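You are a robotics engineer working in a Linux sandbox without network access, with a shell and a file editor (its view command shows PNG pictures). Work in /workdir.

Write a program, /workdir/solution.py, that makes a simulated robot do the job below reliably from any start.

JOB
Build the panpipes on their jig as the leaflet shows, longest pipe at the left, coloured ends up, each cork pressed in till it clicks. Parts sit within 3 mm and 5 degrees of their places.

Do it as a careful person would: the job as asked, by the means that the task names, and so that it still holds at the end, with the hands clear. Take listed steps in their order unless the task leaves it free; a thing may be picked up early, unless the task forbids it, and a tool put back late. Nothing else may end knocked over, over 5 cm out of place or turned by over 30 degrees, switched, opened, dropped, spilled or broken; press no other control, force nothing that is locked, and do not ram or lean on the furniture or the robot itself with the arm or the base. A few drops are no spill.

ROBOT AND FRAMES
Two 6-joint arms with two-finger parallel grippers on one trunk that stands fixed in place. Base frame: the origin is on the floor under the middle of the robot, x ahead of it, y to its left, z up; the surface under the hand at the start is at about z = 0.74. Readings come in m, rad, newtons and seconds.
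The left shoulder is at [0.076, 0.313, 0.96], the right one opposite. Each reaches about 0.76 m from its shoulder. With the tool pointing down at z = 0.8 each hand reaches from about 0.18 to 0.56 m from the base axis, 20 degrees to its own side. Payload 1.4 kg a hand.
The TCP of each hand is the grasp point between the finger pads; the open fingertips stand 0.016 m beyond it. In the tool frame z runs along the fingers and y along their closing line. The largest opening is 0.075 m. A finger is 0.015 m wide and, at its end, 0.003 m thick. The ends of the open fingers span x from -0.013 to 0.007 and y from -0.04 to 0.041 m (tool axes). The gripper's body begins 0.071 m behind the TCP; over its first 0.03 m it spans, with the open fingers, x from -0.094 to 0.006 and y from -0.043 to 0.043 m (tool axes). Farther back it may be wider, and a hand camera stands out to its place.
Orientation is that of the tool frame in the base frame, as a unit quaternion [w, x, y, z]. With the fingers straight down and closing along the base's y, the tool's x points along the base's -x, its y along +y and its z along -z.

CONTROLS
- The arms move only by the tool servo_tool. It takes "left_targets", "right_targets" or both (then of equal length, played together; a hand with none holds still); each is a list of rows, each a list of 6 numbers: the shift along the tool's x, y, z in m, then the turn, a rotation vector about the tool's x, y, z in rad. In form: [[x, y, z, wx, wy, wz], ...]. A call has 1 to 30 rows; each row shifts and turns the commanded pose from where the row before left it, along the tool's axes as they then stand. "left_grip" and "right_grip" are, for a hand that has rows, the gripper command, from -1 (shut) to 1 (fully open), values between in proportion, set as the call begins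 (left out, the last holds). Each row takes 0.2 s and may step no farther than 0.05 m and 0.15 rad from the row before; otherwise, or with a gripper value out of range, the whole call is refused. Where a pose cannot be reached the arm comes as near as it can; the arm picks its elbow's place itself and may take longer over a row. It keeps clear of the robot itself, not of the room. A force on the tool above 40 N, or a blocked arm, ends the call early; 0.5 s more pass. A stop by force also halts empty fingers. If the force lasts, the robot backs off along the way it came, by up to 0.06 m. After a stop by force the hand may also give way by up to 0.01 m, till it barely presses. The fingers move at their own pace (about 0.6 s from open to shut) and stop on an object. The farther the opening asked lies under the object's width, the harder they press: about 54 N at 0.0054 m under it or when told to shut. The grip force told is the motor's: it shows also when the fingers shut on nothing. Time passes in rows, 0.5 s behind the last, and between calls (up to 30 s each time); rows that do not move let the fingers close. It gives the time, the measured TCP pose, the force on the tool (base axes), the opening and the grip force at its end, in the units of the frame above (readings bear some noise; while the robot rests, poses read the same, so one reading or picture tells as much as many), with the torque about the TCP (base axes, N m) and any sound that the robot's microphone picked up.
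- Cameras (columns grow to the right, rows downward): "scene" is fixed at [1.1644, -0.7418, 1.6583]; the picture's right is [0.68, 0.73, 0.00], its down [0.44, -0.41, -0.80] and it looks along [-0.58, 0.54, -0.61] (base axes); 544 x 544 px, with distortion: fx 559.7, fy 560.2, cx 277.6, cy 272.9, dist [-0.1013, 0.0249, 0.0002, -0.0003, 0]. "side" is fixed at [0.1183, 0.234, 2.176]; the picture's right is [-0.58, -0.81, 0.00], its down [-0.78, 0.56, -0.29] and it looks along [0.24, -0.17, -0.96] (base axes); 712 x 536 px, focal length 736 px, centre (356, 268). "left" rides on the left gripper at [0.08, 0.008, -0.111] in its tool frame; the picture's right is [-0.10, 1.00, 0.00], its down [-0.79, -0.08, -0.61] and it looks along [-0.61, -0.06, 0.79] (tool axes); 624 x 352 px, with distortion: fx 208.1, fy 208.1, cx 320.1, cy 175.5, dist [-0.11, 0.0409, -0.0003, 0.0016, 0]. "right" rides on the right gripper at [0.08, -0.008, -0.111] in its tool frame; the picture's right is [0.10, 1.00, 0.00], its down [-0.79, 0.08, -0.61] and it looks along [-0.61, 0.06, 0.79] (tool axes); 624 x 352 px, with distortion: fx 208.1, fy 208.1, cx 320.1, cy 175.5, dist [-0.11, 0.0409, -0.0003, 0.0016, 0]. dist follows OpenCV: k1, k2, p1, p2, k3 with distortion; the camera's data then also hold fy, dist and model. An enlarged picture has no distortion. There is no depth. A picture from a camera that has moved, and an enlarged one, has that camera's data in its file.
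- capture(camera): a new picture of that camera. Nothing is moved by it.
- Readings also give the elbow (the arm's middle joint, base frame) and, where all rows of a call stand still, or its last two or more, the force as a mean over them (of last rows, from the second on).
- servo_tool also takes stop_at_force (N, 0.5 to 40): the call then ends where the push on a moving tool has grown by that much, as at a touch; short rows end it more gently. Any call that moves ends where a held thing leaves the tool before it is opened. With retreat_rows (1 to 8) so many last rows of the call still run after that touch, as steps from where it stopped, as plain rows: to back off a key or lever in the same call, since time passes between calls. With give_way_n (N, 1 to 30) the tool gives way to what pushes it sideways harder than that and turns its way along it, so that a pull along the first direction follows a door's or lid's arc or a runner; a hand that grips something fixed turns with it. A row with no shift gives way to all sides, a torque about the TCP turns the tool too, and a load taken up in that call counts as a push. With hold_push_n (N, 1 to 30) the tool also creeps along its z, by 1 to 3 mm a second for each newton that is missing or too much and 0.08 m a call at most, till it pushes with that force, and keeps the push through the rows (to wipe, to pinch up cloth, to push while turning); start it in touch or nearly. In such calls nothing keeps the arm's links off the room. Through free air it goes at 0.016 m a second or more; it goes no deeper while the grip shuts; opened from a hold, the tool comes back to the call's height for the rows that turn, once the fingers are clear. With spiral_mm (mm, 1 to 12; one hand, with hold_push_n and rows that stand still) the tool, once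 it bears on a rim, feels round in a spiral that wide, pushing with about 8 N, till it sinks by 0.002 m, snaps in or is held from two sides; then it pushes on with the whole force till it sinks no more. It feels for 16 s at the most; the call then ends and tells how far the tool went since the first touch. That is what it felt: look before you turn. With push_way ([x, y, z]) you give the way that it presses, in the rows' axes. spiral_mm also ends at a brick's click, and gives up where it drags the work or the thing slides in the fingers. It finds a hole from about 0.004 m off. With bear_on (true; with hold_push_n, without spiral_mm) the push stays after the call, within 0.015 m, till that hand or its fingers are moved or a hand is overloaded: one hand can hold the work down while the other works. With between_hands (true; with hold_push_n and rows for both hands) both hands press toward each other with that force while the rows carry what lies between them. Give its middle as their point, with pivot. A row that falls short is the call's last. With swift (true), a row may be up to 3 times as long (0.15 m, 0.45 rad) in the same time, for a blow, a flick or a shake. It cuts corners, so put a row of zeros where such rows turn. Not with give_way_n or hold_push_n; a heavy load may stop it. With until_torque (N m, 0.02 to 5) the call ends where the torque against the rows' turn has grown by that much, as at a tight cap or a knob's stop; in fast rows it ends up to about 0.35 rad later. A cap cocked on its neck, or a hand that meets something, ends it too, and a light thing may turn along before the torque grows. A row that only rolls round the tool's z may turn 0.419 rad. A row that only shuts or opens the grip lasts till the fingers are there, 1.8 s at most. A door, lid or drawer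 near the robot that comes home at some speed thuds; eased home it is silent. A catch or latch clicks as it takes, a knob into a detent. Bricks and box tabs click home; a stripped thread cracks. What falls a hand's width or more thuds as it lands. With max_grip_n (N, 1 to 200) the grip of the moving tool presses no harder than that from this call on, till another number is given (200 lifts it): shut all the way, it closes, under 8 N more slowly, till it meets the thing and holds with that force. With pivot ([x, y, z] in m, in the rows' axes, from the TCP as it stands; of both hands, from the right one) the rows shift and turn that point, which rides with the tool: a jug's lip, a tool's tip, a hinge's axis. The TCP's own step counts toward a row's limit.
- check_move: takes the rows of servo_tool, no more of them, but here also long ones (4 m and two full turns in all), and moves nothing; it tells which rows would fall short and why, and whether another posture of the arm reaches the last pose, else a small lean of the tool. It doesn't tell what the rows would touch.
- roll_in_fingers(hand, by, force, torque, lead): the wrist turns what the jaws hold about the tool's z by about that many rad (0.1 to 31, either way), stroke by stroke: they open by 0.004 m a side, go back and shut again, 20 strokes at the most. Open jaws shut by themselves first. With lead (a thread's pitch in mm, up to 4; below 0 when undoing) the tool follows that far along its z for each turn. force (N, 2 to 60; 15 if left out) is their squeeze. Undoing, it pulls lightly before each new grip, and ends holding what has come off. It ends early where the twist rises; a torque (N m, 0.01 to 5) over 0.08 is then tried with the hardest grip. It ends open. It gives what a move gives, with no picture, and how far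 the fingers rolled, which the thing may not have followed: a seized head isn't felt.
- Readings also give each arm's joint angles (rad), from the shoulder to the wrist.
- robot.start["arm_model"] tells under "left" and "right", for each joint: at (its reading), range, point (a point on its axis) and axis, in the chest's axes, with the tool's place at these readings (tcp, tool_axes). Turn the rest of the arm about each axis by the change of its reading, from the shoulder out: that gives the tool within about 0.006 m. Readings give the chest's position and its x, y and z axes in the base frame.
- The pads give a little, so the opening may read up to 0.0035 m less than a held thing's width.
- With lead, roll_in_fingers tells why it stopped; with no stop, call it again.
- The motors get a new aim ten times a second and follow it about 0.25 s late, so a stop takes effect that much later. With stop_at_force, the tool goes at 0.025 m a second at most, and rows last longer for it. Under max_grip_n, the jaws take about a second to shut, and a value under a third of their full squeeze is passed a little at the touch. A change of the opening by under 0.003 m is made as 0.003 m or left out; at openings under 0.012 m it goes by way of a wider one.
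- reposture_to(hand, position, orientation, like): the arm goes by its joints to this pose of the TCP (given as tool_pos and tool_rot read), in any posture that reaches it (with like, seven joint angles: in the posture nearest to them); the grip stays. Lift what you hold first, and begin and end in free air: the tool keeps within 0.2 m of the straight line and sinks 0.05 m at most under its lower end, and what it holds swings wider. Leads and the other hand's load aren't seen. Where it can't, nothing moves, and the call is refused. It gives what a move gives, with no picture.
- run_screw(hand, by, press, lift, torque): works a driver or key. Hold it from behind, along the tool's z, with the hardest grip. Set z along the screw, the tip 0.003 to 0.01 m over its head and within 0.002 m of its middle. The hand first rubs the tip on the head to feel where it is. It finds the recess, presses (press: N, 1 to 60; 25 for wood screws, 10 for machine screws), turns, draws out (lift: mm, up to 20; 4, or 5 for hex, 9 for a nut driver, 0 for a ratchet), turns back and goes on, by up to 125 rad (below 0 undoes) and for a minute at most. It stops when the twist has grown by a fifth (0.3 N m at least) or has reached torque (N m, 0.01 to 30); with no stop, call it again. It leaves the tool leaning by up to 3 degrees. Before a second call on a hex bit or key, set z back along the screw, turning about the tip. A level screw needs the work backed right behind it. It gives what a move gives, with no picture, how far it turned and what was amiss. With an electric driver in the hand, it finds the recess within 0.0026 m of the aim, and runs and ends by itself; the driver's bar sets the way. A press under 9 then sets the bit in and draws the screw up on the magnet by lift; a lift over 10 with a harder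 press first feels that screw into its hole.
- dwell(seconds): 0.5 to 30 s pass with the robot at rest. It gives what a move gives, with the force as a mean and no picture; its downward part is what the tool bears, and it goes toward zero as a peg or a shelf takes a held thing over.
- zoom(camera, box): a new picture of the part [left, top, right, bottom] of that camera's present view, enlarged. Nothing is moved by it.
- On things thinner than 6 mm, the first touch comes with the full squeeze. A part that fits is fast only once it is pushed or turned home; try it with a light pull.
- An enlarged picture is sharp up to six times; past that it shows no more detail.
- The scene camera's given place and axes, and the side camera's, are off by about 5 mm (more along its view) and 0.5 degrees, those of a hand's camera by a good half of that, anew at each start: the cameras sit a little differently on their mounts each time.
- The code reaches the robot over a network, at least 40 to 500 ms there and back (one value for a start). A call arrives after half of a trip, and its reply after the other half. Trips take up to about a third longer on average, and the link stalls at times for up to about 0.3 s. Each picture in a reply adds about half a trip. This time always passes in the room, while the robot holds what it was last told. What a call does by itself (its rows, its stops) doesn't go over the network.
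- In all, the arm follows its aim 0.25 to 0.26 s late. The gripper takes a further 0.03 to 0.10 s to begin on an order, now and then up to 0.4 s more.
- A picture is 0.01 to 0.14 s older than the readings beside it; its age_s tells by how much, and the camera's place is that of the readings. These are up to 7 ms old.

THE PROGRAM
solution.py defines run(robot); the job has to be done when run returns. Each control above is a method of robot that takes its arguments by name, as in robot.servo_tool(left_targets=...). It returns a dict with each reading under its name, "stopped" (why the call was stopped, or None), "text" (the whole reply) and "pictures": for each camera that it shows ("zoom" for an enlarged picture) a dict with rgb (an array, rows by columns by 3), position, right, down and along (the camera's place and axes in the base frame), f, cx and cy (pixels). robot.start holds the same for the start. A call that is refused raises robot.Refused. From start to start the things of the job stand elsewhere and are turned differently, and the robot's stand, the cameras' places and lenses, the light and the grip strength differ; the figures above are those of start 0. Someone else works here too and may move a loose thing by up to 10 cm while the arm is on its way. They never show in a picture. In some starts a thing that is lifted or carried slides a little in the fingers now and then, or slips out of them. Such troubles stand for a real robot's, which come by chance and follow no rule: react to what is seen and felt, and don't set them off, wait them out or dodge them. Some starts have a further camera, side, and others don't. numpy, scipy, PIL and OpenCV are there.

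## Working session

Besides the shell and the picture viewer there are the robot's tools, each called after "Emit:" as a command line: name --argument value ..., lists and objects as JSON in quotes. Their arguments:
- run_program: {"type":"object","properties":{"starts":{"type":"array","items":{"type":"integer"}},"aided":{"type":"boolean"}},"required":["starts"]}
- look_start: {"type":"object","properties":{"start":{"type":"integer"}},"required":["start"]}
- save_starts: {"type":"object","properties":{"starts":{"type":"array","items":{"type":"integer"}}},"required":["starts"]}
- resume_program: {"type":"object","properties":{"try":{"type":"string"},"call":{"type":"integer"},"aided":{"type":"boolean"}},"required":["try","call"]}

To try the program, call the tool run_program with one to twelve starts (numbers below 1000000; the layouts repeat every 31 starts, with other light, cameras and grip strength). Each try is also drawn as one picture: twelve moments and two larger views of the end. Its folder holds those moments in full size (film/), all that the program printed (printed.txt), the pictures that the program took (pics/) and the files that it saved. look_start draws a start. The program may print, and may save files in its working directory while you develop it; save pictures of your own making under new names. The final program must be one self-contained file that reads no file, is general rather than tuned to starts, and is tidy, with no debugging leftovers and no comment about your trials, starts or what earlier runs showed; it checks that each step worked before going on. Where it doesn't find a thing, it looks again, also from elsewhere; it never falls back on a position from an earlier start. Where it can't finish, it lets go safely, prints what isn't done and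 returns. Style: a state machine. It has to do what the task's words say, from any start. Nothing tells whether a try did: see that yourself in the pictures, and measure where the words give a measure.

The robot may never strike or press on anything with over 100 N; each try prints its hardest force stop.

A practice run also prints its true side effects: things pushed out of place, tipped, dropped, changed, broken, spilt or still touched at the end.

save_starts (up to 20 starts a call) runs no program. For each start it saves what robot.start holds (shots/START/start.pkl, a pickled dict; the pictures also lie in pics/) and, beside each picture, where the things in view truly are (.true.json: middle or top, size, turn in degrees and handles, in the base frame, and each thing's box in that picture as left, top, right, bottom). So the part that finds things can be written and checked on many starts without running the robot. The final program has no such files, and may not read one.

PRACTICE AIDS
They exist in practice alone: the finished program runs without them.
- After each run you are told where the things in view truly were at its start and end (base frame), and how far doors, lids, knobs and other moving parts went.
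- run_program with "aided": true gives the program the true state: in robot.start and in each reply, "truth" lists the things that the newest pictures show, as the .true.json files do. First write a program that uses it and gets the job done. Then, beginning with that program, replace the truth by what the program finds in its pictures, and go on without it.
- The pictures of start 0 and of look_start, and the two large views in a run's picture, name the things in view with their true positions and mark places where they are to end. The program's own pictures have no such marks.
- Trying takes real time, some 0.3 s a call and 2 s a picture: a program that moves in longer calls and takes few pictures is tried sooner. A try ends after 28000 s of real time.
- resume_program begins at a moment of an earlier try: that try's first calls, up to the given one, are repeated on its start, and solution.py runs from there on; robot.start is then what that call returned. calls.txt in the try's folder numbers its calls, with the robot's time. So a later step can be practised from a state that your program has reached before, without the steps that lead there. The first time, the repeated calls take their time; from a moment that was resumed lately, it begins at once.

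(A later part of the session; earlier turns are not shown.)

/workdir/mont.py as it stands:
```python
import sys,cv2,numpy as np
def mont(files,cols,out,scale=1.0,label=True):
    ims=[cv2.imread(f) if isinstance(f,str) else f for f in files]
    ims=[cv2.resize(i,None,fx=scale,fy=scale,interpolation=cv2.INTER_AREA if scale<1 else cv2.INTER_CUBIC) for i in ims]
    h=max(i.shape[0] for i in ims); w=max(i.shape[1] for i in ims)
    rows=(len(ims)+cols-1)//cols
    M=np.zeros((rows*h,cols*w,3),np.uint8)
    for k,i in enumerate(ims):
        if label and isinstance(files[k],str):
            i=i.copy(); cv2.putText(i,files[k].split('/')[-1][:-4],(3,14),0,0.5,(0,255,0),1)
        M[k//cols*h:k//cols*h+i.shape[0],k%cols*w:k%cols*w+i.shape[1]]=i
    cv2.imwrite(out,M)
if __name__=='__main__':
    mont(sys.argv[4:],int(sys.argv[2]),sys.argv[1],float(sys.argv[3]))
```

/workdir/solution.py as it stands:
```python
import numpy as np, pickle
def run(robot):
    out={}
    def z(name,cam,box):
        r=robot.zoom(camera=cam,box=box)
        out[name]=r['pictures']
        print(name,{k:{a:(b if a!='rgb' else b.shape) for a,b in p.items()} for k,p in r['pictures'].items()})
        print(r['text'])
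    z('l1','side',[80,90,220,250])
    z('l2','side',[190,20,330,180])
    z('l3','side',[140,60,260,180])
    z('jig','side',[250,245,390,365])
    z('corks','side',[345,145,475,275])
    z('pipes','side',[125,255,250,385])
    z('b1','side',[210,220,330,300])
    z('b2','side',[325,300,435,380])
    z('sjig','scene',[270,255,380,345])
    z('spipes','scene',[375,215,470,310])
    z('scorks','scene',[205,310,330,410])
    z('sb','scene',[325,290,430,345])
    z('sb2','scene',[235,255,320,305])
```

View /workdir/v/a.png

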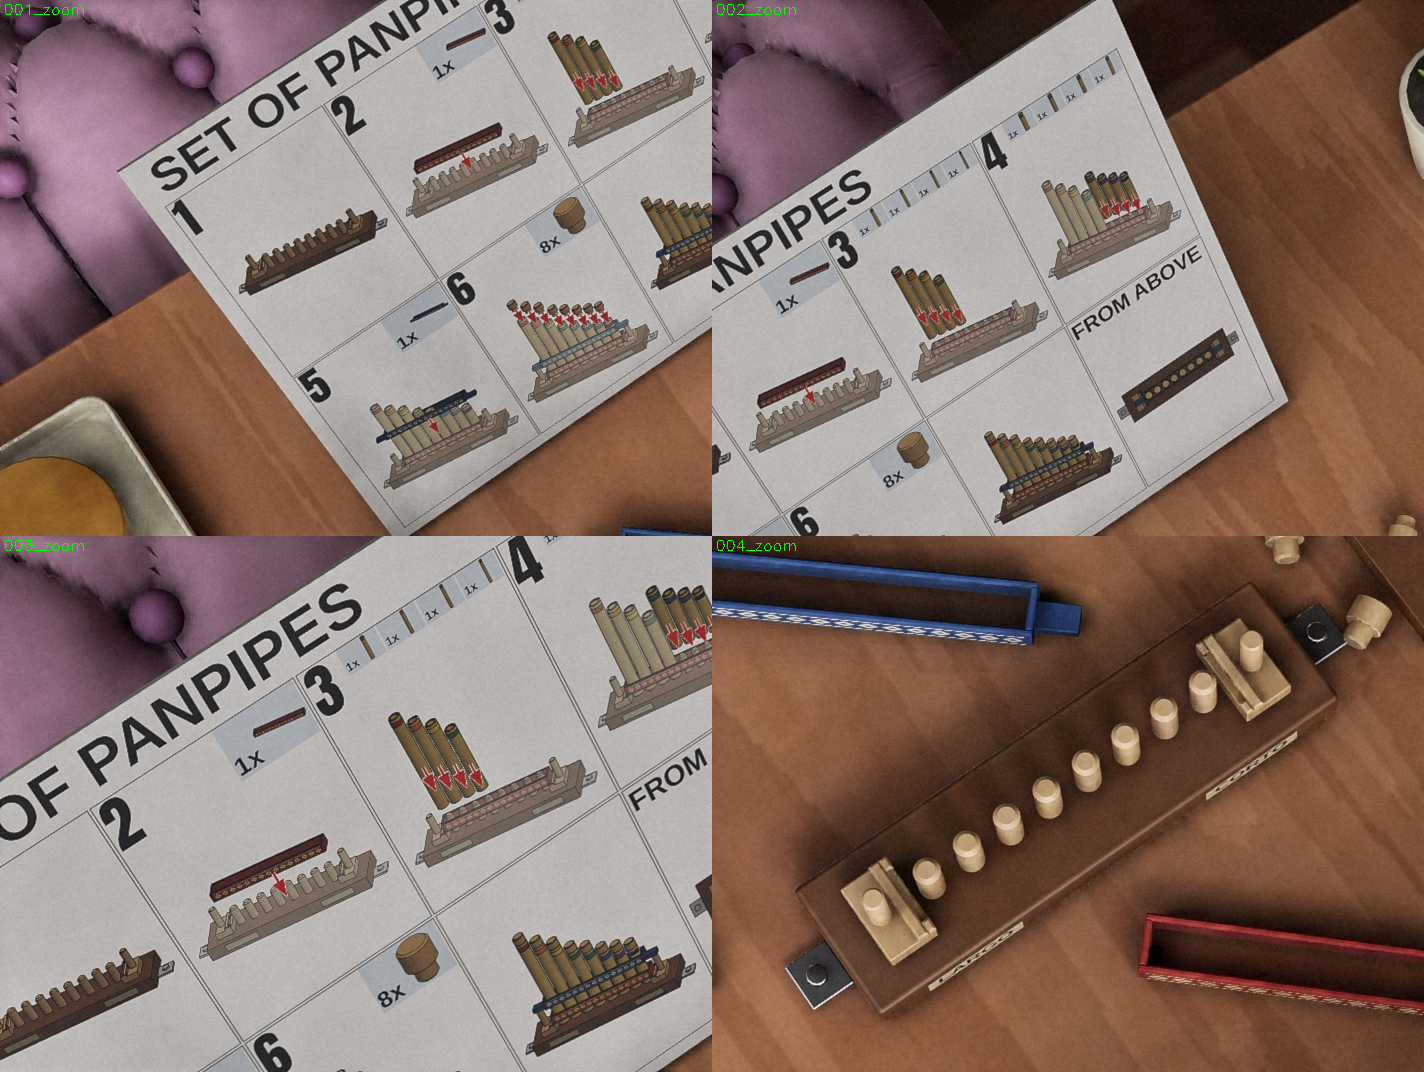

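View /workdir/v/b.png

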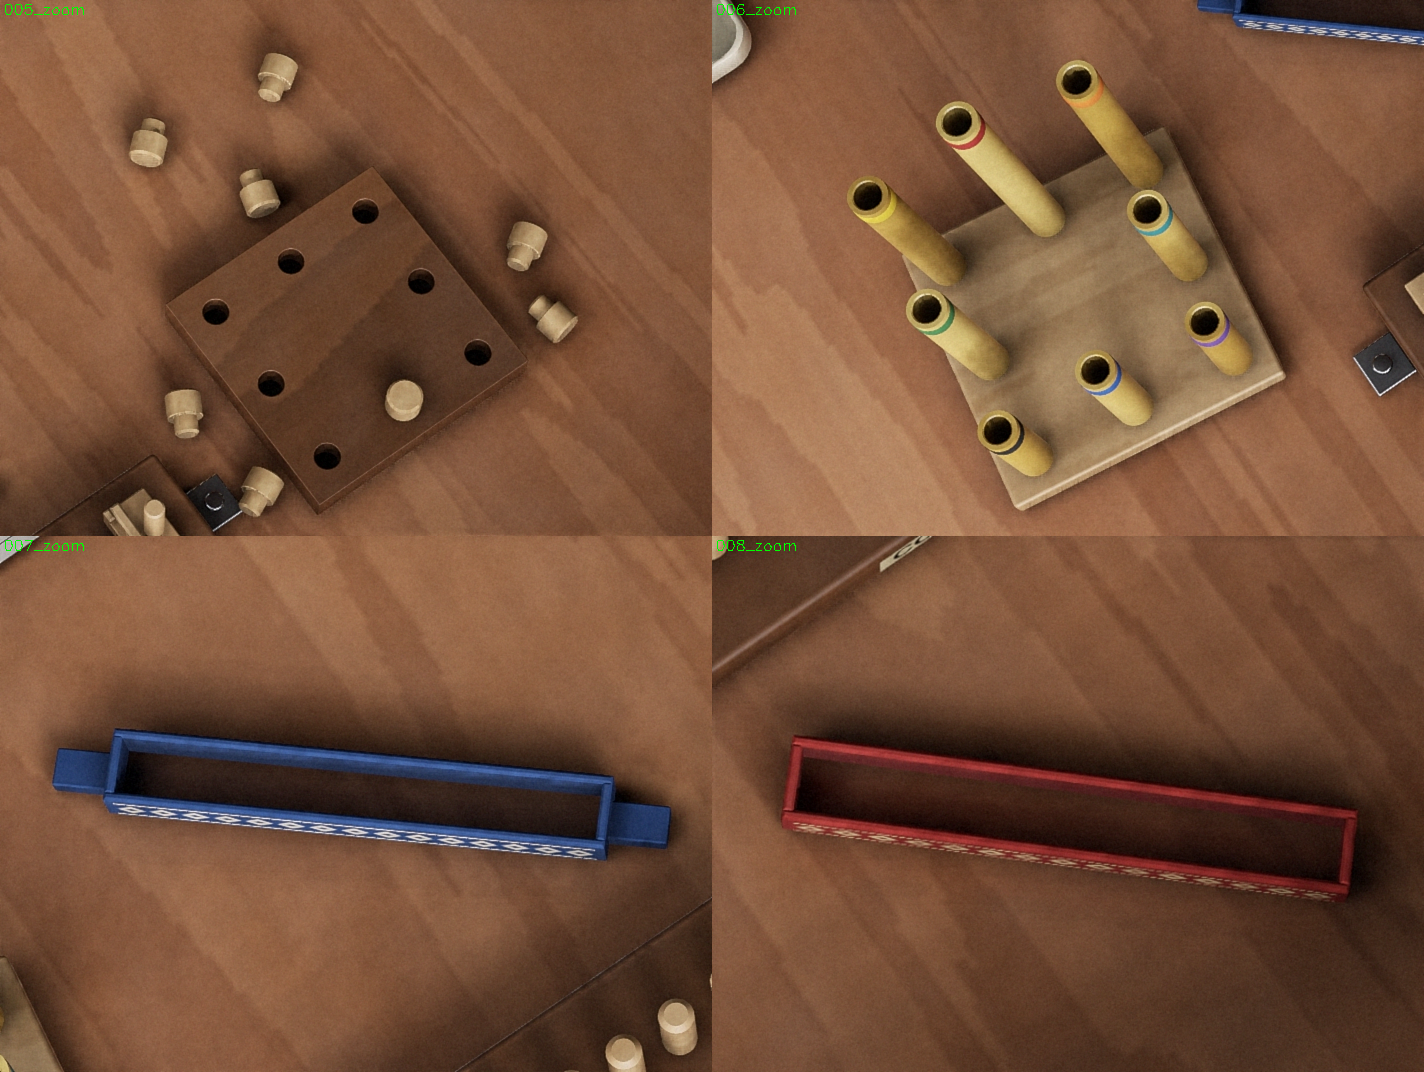

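View /workdir/v/c.png

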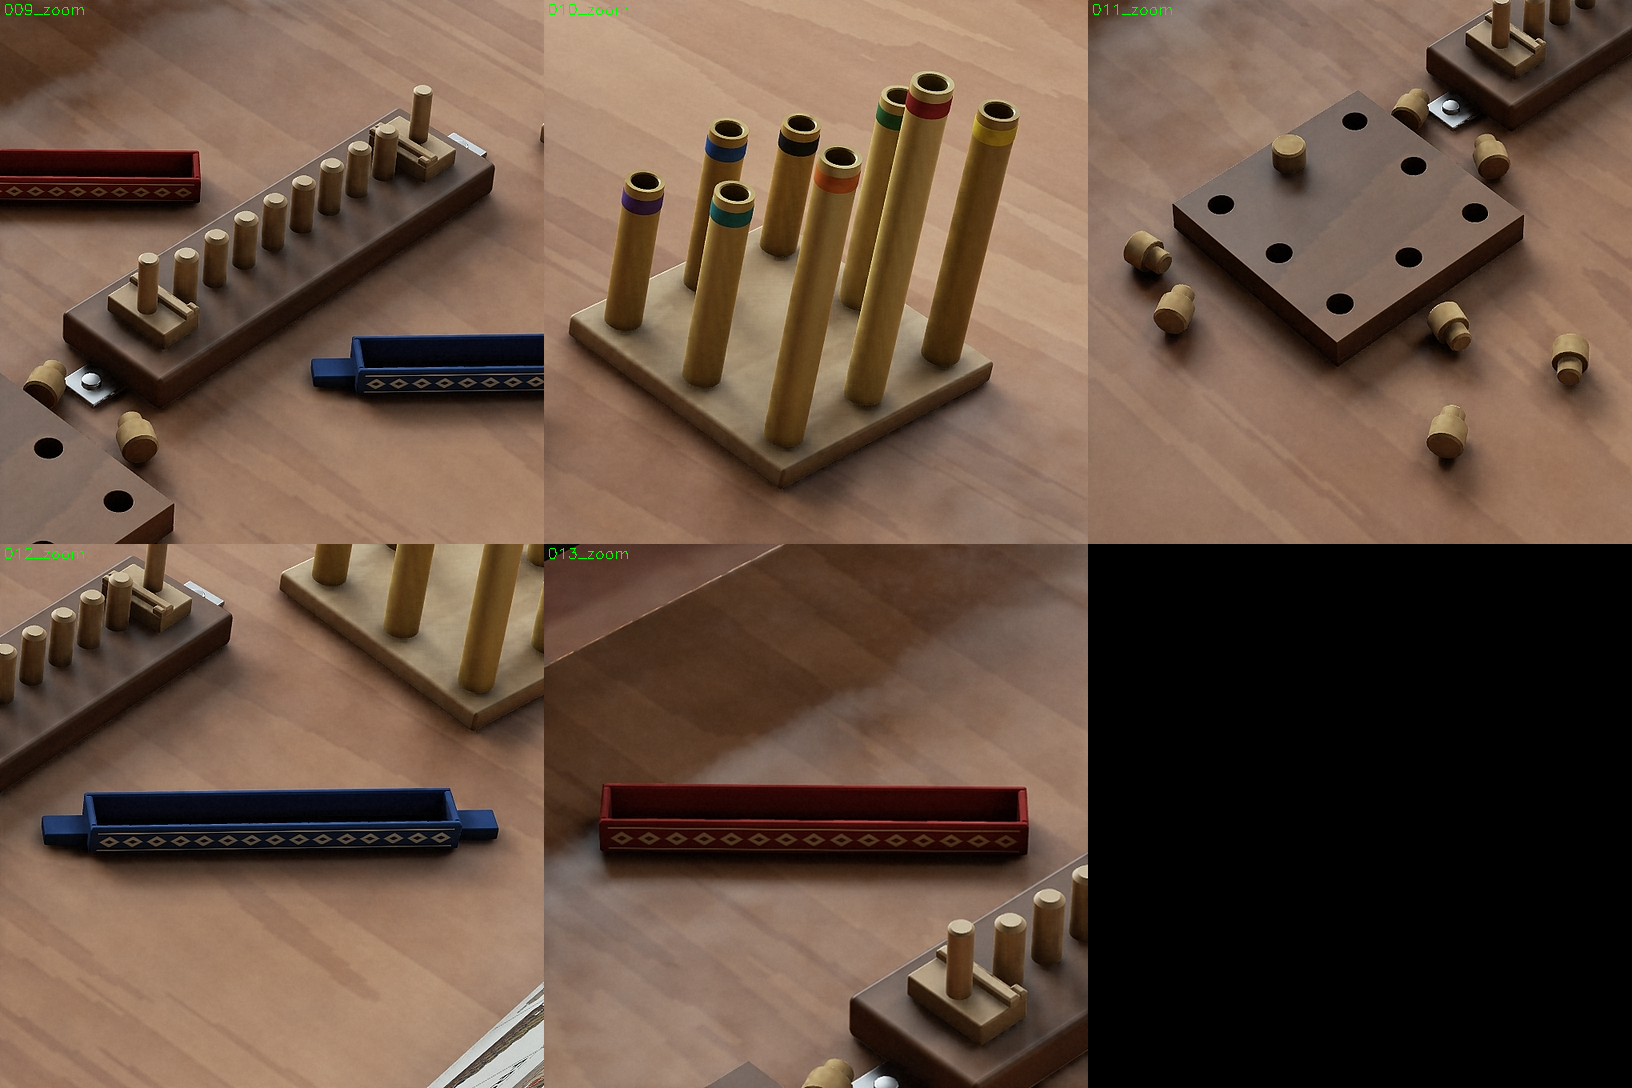

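```bash
cd /workdir; cat > ortho.py <<'EOF'
import numpy as np,cv2
def project(pic,P):
    P=np.asarray(P,float)
    d=P-np.asarray(pic['position'])
    z=d@np.asarray(pic['along']); x=d@np.asarray(pic['right'])/z; y=d@np.asarray(pic['down'])/z
    if 'dist' in pic:
        k1,k2,p1,p2,k3=pic['dist']; r2=x*x+y*y; g=1+k1*r2+k2*r2*r2+k3*r2**3
        x,y=x*g+2*p1*x*y+p2*(r2+2*x*x),y*g+p1*(r2+2*y*y)+2*p2*x*y
    return np.stack([pic['cx']+pic['f']*x,pic['cy']+pic.get('fy',pic['f'])*y],-1)
def ortho(pic,z=0.745,xr=(0.15,0.85),yr=(-0.45,0.6),res=0.002):
    xs=np.arange(xr[1],xr[0],-res); ys=np.arange(yr[1],yr[0],-res)
    X,Y=np.meshgrid(xs,ys,indexing='ij')
    uv=project(pic,np.stack([X,Y,0*X+z],-1)).astype(np.float32)
    return cv2.remap(pic['rgb'],uv[...,0]-0.5,uv[...,1]-0.5,cv2.INTER_CUBIC)
EOF
python3 -c "
import pickle,cv2,numpy as np
from ortho import *
from mont import mont
for name,rng in (('a',range(0,16)),('b',range(16,31))):
    ims=[]
    for i in rng:
        s=pickle.load(open(f'shots/{i}/start.pkl','rb'))
        im=ortho(s['pictures']['side'],res=0.0022)[:,:,::-1].copy(); cv2.putText(im,str(i),(3,20),0,0.7,(0,255,0),2); ims.append(im)
        print(i,{c:(np.round(p['position'],2).tolist(),p['f'],p['rgb'].shape[:2]) for c,p in s['pictures'].items()}, s['chest position'])
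    mont(ims,4,f'v/{name}.png')
"
```

```text
0 {'scene': ([1.16, -0.74, 1.66], 559.7, (544, 544)), 'right': ([0.2, -0.44, 1.09], 208.1, (352, 624)), 'left': ([0.16, 0.49, 1.13], 208.1, (352, 624)), 'side': ([0.12, 0.23, 2.18], 736.3, (536, 712))} [0.0, 0.0001, 0.96]
1 {'scene': ([0.32, -0.68, 1.5], 497.9, (544, 544)), 'right': ([0.23, -0.14, 1.09], 208.1, (352, 624)), 'left': ([0.19, 0.46, 1.09], 208.1, (352, 624)), 'side': ([0.59, 0.05, 1.84], 608.5, (536, 712))} [-0.0001, -0.0001, 0.9601]
2 {'scene': ([0.21, -1.06, 1.44], 662.1, (544, 544)), 'right': ([0.24, -0.11, 1.09], 208.1, (352, 624)), 'left': ([0.17, 0.48, 1.09], 208.1, (352, 624)), 'side': ([0.22, -0.26, 2.13], 639.9, (536, 712))} [-0.0001, 0.0, 0.96]
3 {'scene': ([0.3, 0.72, 1.59], 599.7, (544, 544)), 'right': ([0.21, -0.42, 1.09], 208.1, (352, 624)), 'left': ([0.15, 0.51, 1.09], 208.1, (352, 624)), 'side': ([0.08, 0.23, 2.17], 736.3, (536, 712))} [-0.0001, -0.0001, 0.9601]
4 {'scene': ([0.13, -0.47, 1.69], 558.0, (544, 544)), 'right': ([0.18, -0.47, 1.12], 208.1, (352, 624)), 'left': ([0.18, 0.47, 1.09], 208.1, (352, 624)), 'side': ([0.21, 0.28, 1.81], 637.1, (536, 712))} [-0.0002, -0.0, 0.9598]
5 {'scene': ([0.46, -0.81, 1.41], 485.4, (544, 544)), 'right': ([0.2, -0.44, 1.09], 208.1, (352, 624)), 'left': ([0.16, 0.49, 1.09], 208.1, (352, 624)), 'side': ([0.0, -1.08, 2.16], 736.3, (536, 712))} [-0.0, -0.0002, 0.96]
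6 {'scene': ([0.19, -0.47, 1.69], 532.6, (544, 544)), 'right': ([0.22, -0.4, 1.09], 208.1, (352, 624)), 'left': ([0.12, 0.52, 1.13], 208.1, (352, 624)), 'side': ([0.16, 0.25, 1.83], 567.1, (536, 712))} [-0.0, 0.0, 0.96]
7 {'scene': ([0.02, -0.38, 1.68], 453.4, (544, 544)), 'right': ([0.19, -0.46, 1.09], 208.1, (352, 624)), 'left': ([0.18, 0.48, 1.09], 208.1, (352, 624)), 'side': ([0.18, -0.02, 2.2], 736.3, (536, 712))} [-0.0, 0.0, 0.9599]
8 {'scene': ([1.32, -0.5, 1.7], 536.9, (544, 544)), 'right': ([0.23, -0.38, 1.09], 208.1, (352, 624)), 'left': ([0.1, 0.54, 1.09], 208.1, (352, 624)), 'side': ([0.14, 0.33, 1.85], 606.2, (536, 712))} [0.0001, -0.0, 0.9601]
9 {'scene': ([0.12, -0.42, 1.7], 580.9, (544, 544)), 'right': ([0.23, -0.38, 1.09], 208.1, (352, 624)), 'left': ([0.11, 0.54, 1.09], 208.1, (352, 624)), 'side': ([0.05, 0.26, 2.18], 736.3, (536, 712))} [-0.0, 0.0001, 0.9601]
10 {'scene': ([0.66, -0.58, 1.61], 483.1, (544, 544)), 'right': ([0.19, -0.46, 1.09], 208.1, (352, 624)), 'left': ([0.17, 0.48, 1.09], 208.1, (352, 624)), 'side': ([0.21, -0.05, 1.85], 590.4, (536, 712))} [-0.0003, 0.0, 0.96]
11 {'scene': ([1.06, -0.14, 1.55], 497.6, (544, 544)), 'right': ([0.22, -0.4, 1.09], 208.1, (352, 624)), 'left': ([0.12, 0.52, 1.09], 208.1, (352, 624)), 'side': ([0.21, 0.06, 1.85], 546.8, (536, 712))} [0.0001, 0.0, 0.9599]
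12 {'scene': ([0.08, -0.45, 1.67], 567.0, (544, 544)), 'right': ([0.2, -0.44, 1.09], 208.1, (352, 624)), 'left': ([0.16, 0.49, 1.09], 208.1, (352, 624)), 'side': ([0.61, -0.07, 1.88], 676.8, (536, 712))} [0.0001, 0.0001, 0.9598]
13 {'scene': ([0.77, -0.57, 1.57], 508.5, (544, 544)), 'right': ([0.21, -0.43, 1.09], 208.1, (352, 624)), 'left': ([0.15, 0.51, 1.09], 208.1, (352, 624)), 'side': ([0.27, 0.19, 1.86], 587.4, (536, 712))} [-0.0001, 0.0, 0.96]
14 {'scene': ([0.61, -0.81, 1.42], 582.6, (544, 544)), 'right': ([0.2, -0.44, 1.09], 208.1, (352, 624)), 'left': ([0.21, 0.17, 1.09], 208.1, (352, 624)), 'side': ([0.17, 0.38, 2.13], 727.3, (536, 712))} [-0.0001, -0.0, 0.9601]
15 {'scene': ([0.16, -0.23, 1.81], 459.9, (544, 544)), 'right': ([0.17, -0.48, 1.13], 208.1, (352, 624)), 'left': ([0.19, 0.46, 1.12], 208.1, (352, 624)), 'side': ([0.11, 0.34, 2.14], 736.3, (536, 712))} [-0.0001, 0.0001, 0.9601]
16 {'scene': ([0.75, -0.49, 1.65], 494.9, (544, 544)), 'right': ([0.19, -0.46, 1.09], 208.1, (352, 624)), 'left': ([0.17, 0.48, 1.14], 208.1, (352, 624)), 'side': ([-0.05, -0.28, 2.11], 736.3, (536, 712))} [0.0001, -0.0001, 0.9599]
17 {'scene': ([0.31, -0.57, 1.67], 516.3, (544, 544)), 'right': ([0.2, -0.44, 1.09], 208.1, (352, 624)), 'left': ([0.16, 0.5, 1.09], 208.1, (352, 624)), 'side': ([0.15, -0.1, 2.2], 694.2, (536, 712))} [-0.0, -0.0, 0.9599]
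18 {'scene': ([0.37, -0.77, 1.49], 547.5, (544, 544)), 'right': ([0.19, -0.46, 1.09], 208.1, (352, 624)), 'left': ([0.17, 0.49, 1.09], 208.1, (352, 624)), 'side': ([-0.36, -0.9, 1.4], 736.3, (536, 712))} [-0.0001, 0.0001, 0.96]
19 {'scene': ([1.34, -0.26, 1.78], 662.1, (544, 544)), 'right': ([0.2, -0.44, 1.09], 208.1, (352, 624)), 'left': ([0.24, 0.24, 1.09], 208.1, (352, 624)), 'side': ([0.3, 0.12, 1.83], 613.2, (536, 712))} [0.0, 0.0, 0.9601]
20 {'scene': ([1.02, -0.36, 1.45], 436.9, (544, 544)), 'right': ([0.2, -0.44, 1.09], 208.1, (352, 624)), 'left': ([0.15, 0.5, 1.09], 208.1, (352, 624)), 'side': ([-0.02, -1.16, 1.15], 736.3, (536, 712))} [0.0001, -0.0, 0.96]
21 {'scene': ([0.32, 0.76, 1.54], 583.3, (544, 544)), 'right': ([0.2, -0.44, 1.11], 208.1, (352, 624)), 'left': ([0.16, 0.5, 1.14], 208.1, (352, 624)), 'side': ([0.17, 0.21, 1.83], 588.4, (536, 712))} [-0.0001, 0.0002, 0.9601]
22 {'scene': ([0.3, 0.6, 1.57], 534.7, (544, 544)), 'right': ([0.19, -0.46, 1.09], 208.1, (352, 624)), 'left': ([0.18, 0.1, 1.11], 208.1, (352, 624)), 'side': ([0.18, 0.07, 2.17], 736.3, (536, 712))} [-0.0002, -0.0001, 0.9601]
23 {'scene': ([0.3, -1.08, 1.65], 662.1, (544, 544)), 'right': ([0.2, -0.44, 1.14], 208.1, (352, 624)), 'left': ([0.15, 0.5, 1.14], 208.1, (352, 624)), 'side': ([0.29, 0.06, 1.9], 563.4, (536, 712))} [-0.0, 0.0001, 0.9602]
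24 {'scene': ([0.28, 0.65, 1.62], 584.7, (544, 544)), 'right': ([0.2, -0.45, 1.09], 208.1, (352, 624)), 'left': ([0.16, 0.49, 1.09], 208.1, (352, 624)), 'side': ([0.09, 0.01, 2.18], 736.3, (536, 712))} [0.0001, -0.0001, 0.9601]
25 {'scene': ([0.5, -0.89, 1.28], 580.8, (544, 544)), 'right': ([0.17, -0.48, 1.09], 208.1, (352, 624)), 'left': ([0.19, 0.46, 1.09], 208.1, (352, 624)), 'side': ([0.27, 0.06, 1.87], 581.0, (536, 712))} [0.0, -0.0, 0.96]
26 {'scene': ([1.04, -0.01, 1.49], 485.1, (544, 544)), 'right': ([0.19, -0.04, 1.09], 208.1, (352, 624)), 'left': ([0.19, 0.29, 1.09], 208.1, (352, 624)), 'side': ([0.29, 0.4, 1.74], 492.5, (536, 712))} [-0.0, 0.0001, 0.9601]
27 {'scene': ([0.81, -0.61, 1.48], 495.8, (544, 544)), 'right': ([0.21, -0.44, 1.09], 208.1, (352, 624)), 'left': ([0.25, 0.22, 1.09], 208.1, (352, 624)), 'side': ([0.04, 0.32, 2.1], 736.3, (536, 712))} [0.0001, -0.0, 0.9599]
28 {'scene': ([0.25, -0.55, 1.68], 527.5, (544, 544)), 'right': ([0.19, -0.46, 1.09], 208.1, (352, 624)), 'left': ([0.17, 0.48, 1.09], 208.1, (352, 624)), 'side': ([0.13, 0.17, 1.81], 547.4, (536, 712))} [-0.0, -0.0, 0.96]
29 {'scene': ([0.2, -1.01, 1.59], 662.1, (544, 544)), 'right': ([0.23, -0.13, 1.09], 208.1, (352, 624)), 'left': ([0.18, 0.46, 1.09], 208.1, (352, 624)), 'side': ([0.62, 0.03, 1.85], 531.0, (536, 712))} [-0.0, -0.0, 0.9601]
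30 {'scene': ([0.31, 1.36, 2.03], 662.1, (544, 544)), 'right': ([0.22, -0.41, 1.12], 208.1, (352, 624)), 'left': ([0.13, 0.51, 1.15], 208.1, (352, 624)), 'side': ([0.24, 0.23, 1.86], 671.2, (536, 712))} [-0.0001, -0.0, 0.9601]
```

View /workdir/v/a.png

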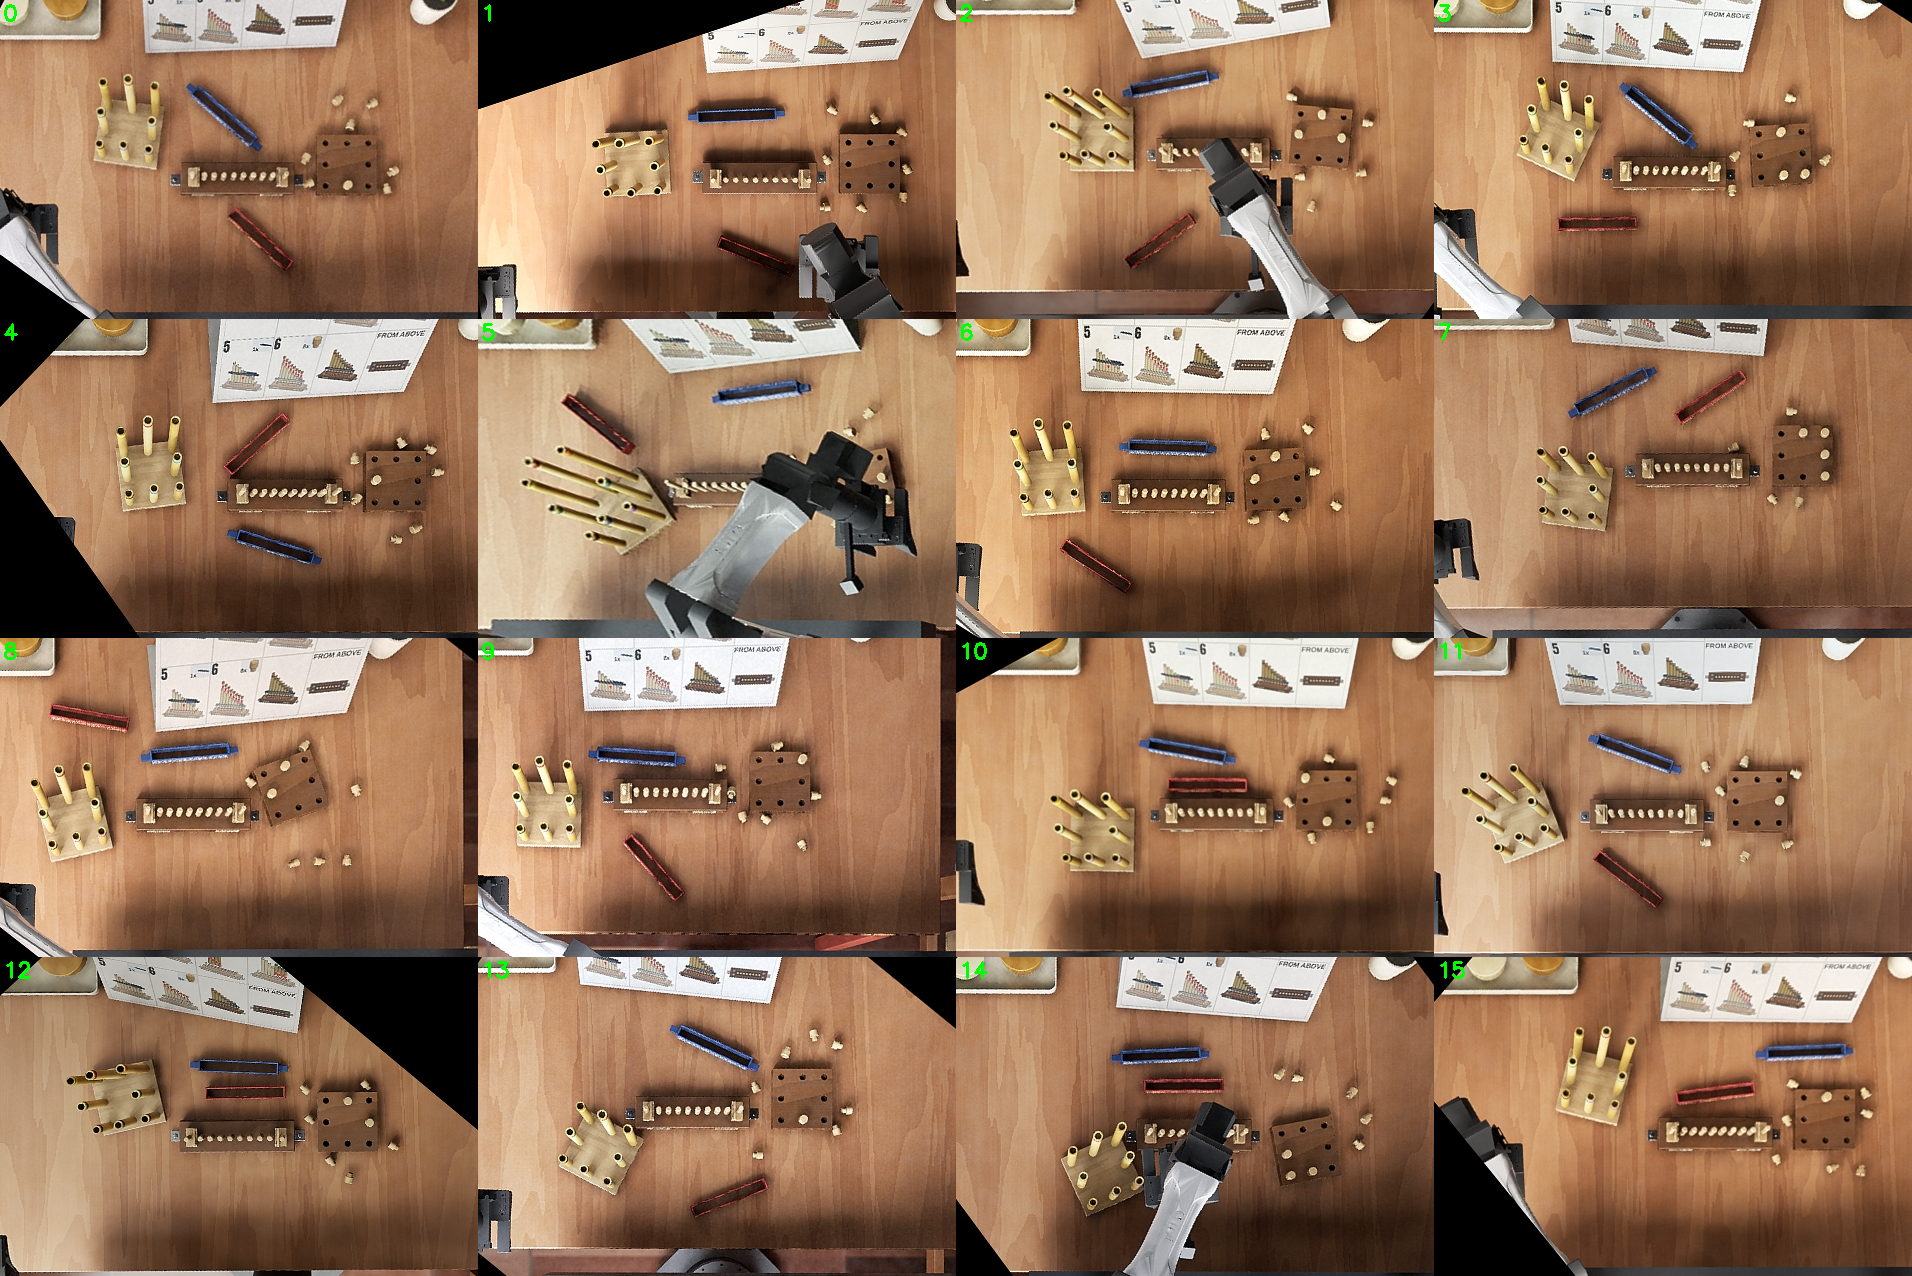

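View /workdir/v/b.png

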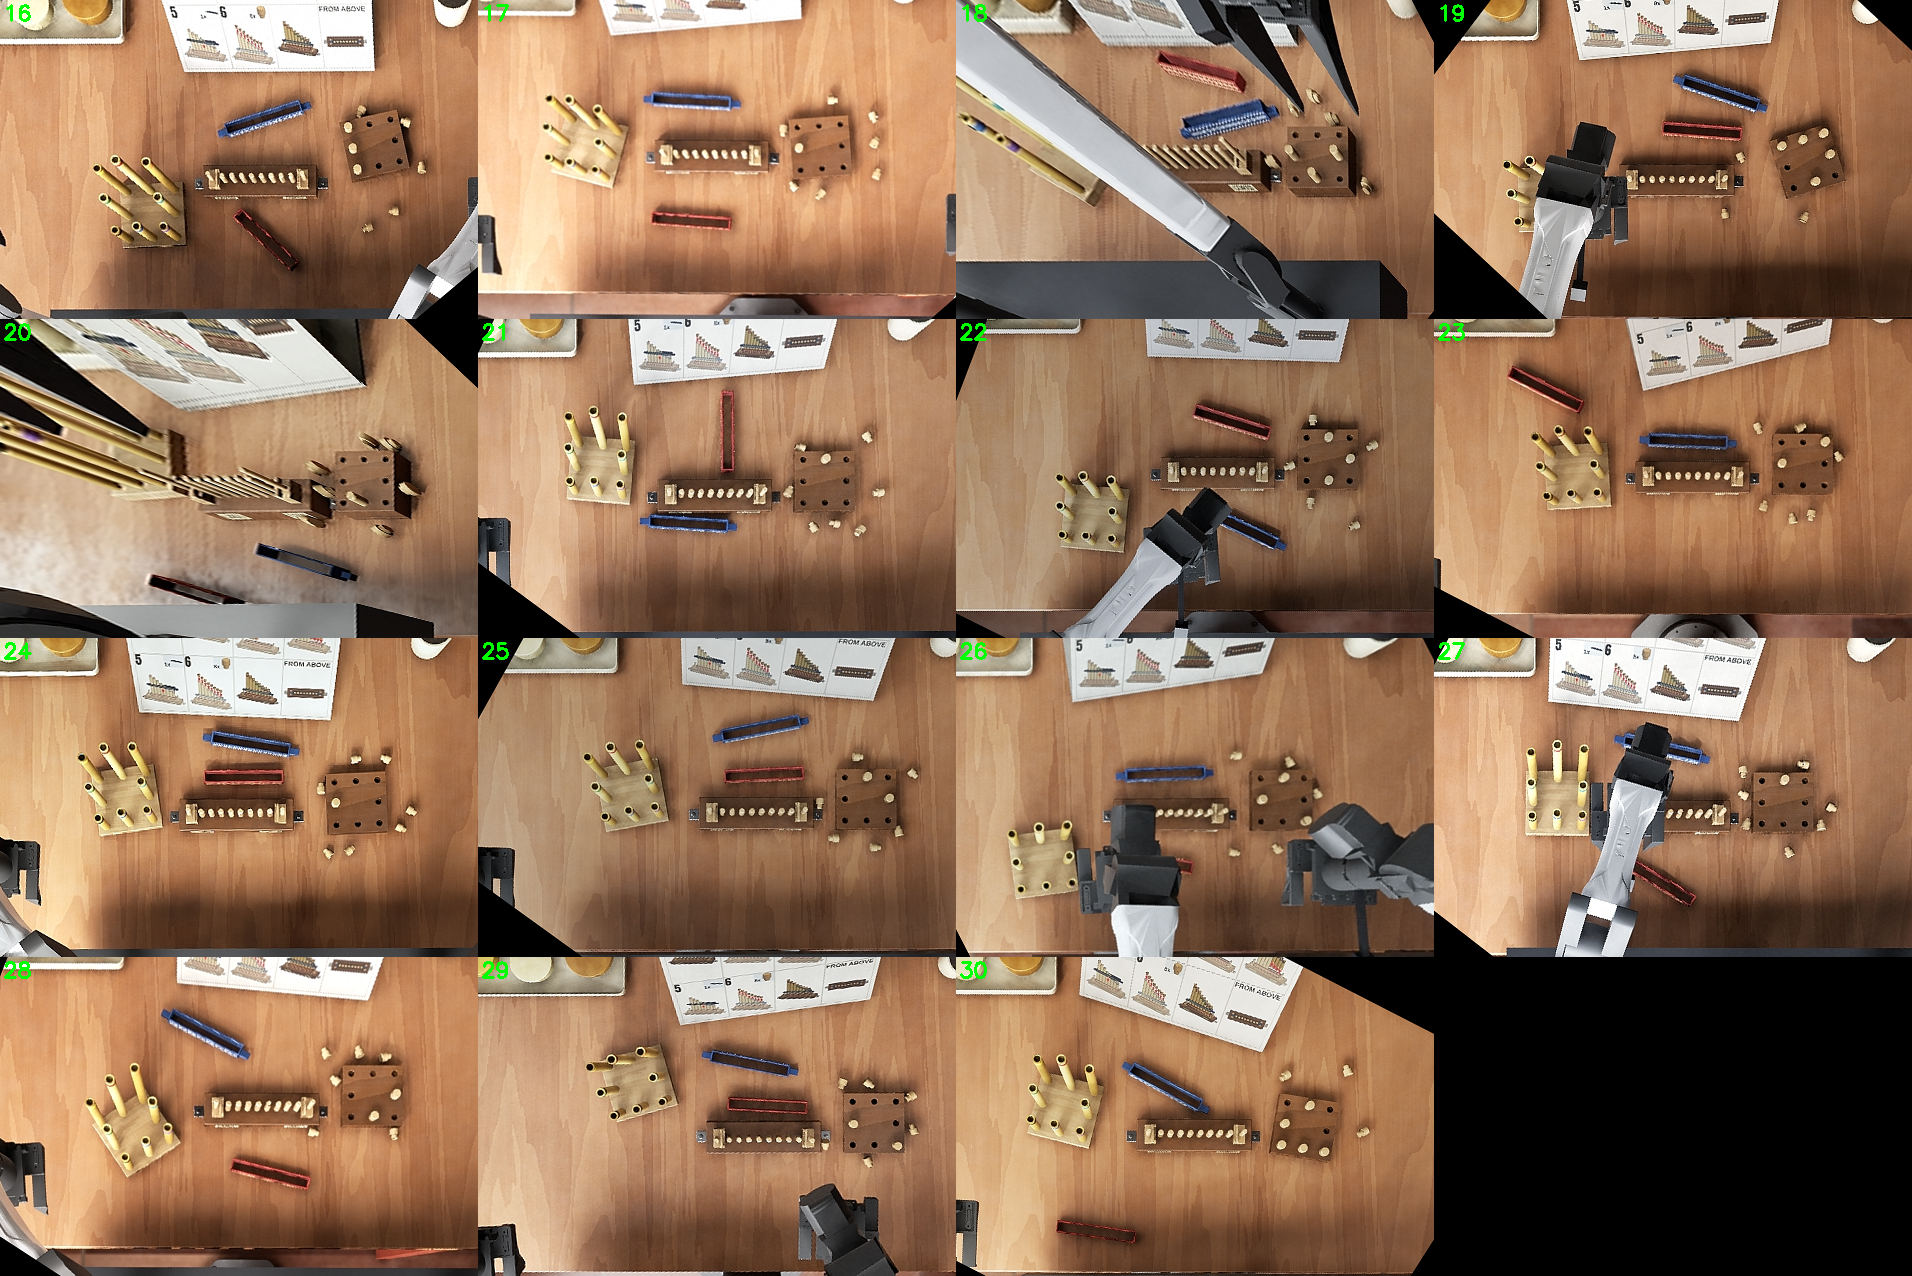

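```bash
cd /workdir; cat > kin.py <<'EOF'
import numpy as np
from scipy.spatial.transform import Rotation as Rot
def rotvec(v): return Rot.from_rotvec(v).as_matrix()
def logrot(R): return Rot.from_matrix(R).as_rotvec()
def pose(R=np.eye(3),p=(0,0,0)):
    T=np.eye(4); T[:3,:3]=R; T[:3,3]=p; return T
def inv(T): return pose(T[:3,:3].T,-T[:3,:3].T@T[:3,3])
def read_pose(r,h):
    w,x,y,z=r[h+'_tool_rot']
    return pose(Rot.from_quat([x,y,z,w]).as_matrix(),r[h+'_tool_pos'])
def fk_model(m,q):
    T=np.eye(4)
    for j in range(7):
        if j==2: continue
        R=rotvec(np.array(m['axis'][j])/np.linalg.norm(m['axis'][j])*(q[j]-m['at'][j])); p=np.array(m['point'][j])
        T=T@pose(R,p-R@p)
    return T@pose(np.array(m['tool_axes']).T,m['tcp'])
EOF
python3 -c "
from kin import *
import pickle
np.set_printoptions(precision=4,suppress=True)
for i in (0,1,7):
  s=pickle.load(open(f'shots/{i}/start.pkl','rb'))
  for h in ('left','right'):
    m=s['arm_model'][h]
    q=[0,0,0,np.pi/2,0,np.pi/2,0]
    T=np.eye(4)
    for j in range(7):
        if j==2: continue
        print(j,(T@np.r_[m['point'][j],1])[:3],T[:3,:3]@m['axis'][j])
        R=rotvec(np.array(m['axis'][j])/np.linalg.norm(m['axis'][j])*(q[j]-m['at'][j])); p=np.array(m['point'][j])
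        T=T@pose(R,p-R@p)
    print(fk_model(m,q)[:3].ravel())
"
cat kin.py > solution.py; cat >> solution.py <<'EOF'
import time
np.set_printoptions(precision=4,suppress=True,linewidth=200)
def run(robot):
    r=robot.start
    h='right'
    C=read_pose(r,h)
    def mv(rows,**k):
        nonlocal C
        t=time.time()
        r=robot.servo_tool(**{h+'_targets':rows},**k)
        for row in rows: C=C@pose(rotvec(row[3:]),row[:3])
        T=read_pose(r,h)
        print('t',r['clock'],'pos',T[:3,3],'err',(T[:3,3]-C[:3,3])*1000,np.degrees(logrot(T[:3,:3]@C[:3,:3].T)),'F',r[h+'_ft_force'],r[h+'_joint angles'],list(r['pictures']),r['stopped'],round(time.time()-t,2))
        return r
    r=mv([[0]*6]); print(r['text']); print(r.keys())
    mv([[0]*6])
    mv([[-0.03,0.03,0.02,0,0,0]]*5)
    for i in range(3): mv([[0]*6])
    for ax in range(3):
        for sg in (1,-1):
            for i in range(8):
                row=[0]*6; row[ax]=sg*0.001
                mv([row])
            print()
    r=robot.check_move(right_targets=[[-0.4,0,0,0,0,0]]); print(r)
    r=robot.capture(camera='right'); print(r['text'],r.keys())
    r=robot.zoom(camera='right',box=[200,100,440,235]); print(r['text'],{a:(b if a!='rgb' else b.shape) for a,b in r['pictures']['zoom'].items()})
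    r=robot.zoom(camera='right',box=[200,100,400,300]); print(r['text'],{a:(b if a!='rgb' else b.shape) for a,b in r['pictures']['zoom'].items()})
    r=robot.dwell(seconds=1); print(r['text'])
EOF
```

```text
0 [ 0.06    0.3    -0.0409] [ 0.  0. -1.]
1 [ 0.08  0.3  -0.  ] [-0.0001  1.      0.    ]
3 [0.08  0.3   0.264] [-0.0001  1.     -0.    ]
4 [0.325  0.2999 0.324 ] [-0.0001  1.      0.    ]
5 [0.399  0.3    0.3635] [0.0001 0.     1.    ]
6 [0.4343 0.3    0.324 ] [-1.     -0.0001  0.0001]
[-0.0001 -0.0001  1.      0.5653 -0.      1.      0.0001  0.3    -1.
  0.     -0.0001  0.2801]
0 [ 0.06   -0.3    -0.0409] [0. 0. 1.]
1 [ 0.08 -0.3   0.  ] [-0.0001  1.      0.    ]
3 [ 0.08  -0.3    0.264] [-0.0001  1.      0.    ]
4 [ 0.325 -0.3    0.324] [-0.0001  1.      0.    ]
5 [ 0.399  -0.3     0.3635] [ 0.  0. -1.]
6 [ 0.4343 -0.3     0.3241] [1.     0.0001 0.0001]
[ 0.0001 -0.0001  1.      0.5653 -0.0001  1.      0.0001 -0.3    -1.
 -0.0001  0.0001  0.28  ]
0 [ 0.06    0.3    -0.0409] [ 0.  0. -1.]
1 [0.0799 0.3    0.    ] [-0.0001  1.      0.    ]
3 [0.08  0.3   0.264] [-0.0001  1.     -0.    ]
4 [0.325 0.3   0.324] [-0.0001  1.     -0.    ]
5 [0.399  0.3    0.3634] [-0.0001 -0.      1.    ]
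6 [0.4343 0.3    0.324 ] [-1. -0. -0.]
[ 0.0001 -0.      1.      0.5653  0.      1.      0.      0.3    -1.
  0.      0.      0.28  ]
0 [ 0.06   -0.3    -0.0409] [0. 0. 1.]
1 [ 0.0799 -0.3     0.    ] [0.0001 1.     0.    ]
3 [ 0.08  -0.3    0.264] [ 0.0001  1.     -0.    ]
4 [ 0.3251 -0.3     0.324 ] [0.0001 1.     0.    ]
5 [ 0.3991 -0.3     0.3635] [ 0. -0. -1.]
6 [ 0.4344 -0.3     0.3239] [ 1.     -0.     -0.0001]
[-0.0001  0.      1.      0.5654 -0.      1.     -0.     -0.3    -1.
 -0.     -0.0001  0.28  ]
0 [ 0.06    0.3    -0.0409] [ 0.  0. -1.]
1 [0.08 0.3  0.  ] [0.0001 1.     0.    ]
3 [0.08  0.3   0.264] [ 0.0001  1.     -0.    ]
4 [0.325 0.3   0.324] [0.0001 1.     0.    ]
5 [0.399  0.3    0.3635] [-0.  0.  1.]
6 [0.4343 0.2999 0.324 ] [-1.  0.  0.]
[-0.      0.      1.      0.5653 -0.0001  1.     -0.      0.3    -1.
 -0.0001 -0.      0.28  ]
0 [ 0.06   -0.3    -0.0409] [0. 0. 1.]
1 [ 0.08   -0.2999  0.    ] [-0.  1.  0.]
3 [ 0.08  -0.3    0.264] [-0.  1.  0.]
4 [ 0.325 -0.3    0.324] [-0.  1.  0.]
5 [ 0.399  -0.3     0.3634] [-0. -0. -1.]
6 [ 0.4343 -0.3     0.324 ] [1.     0.0001 0.    ]
[ 0.     -0.0001  1.      0.5653  0.0001  1.      0.0001 -0.3    -1.
  0.0001  0.      0.28  ]
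```

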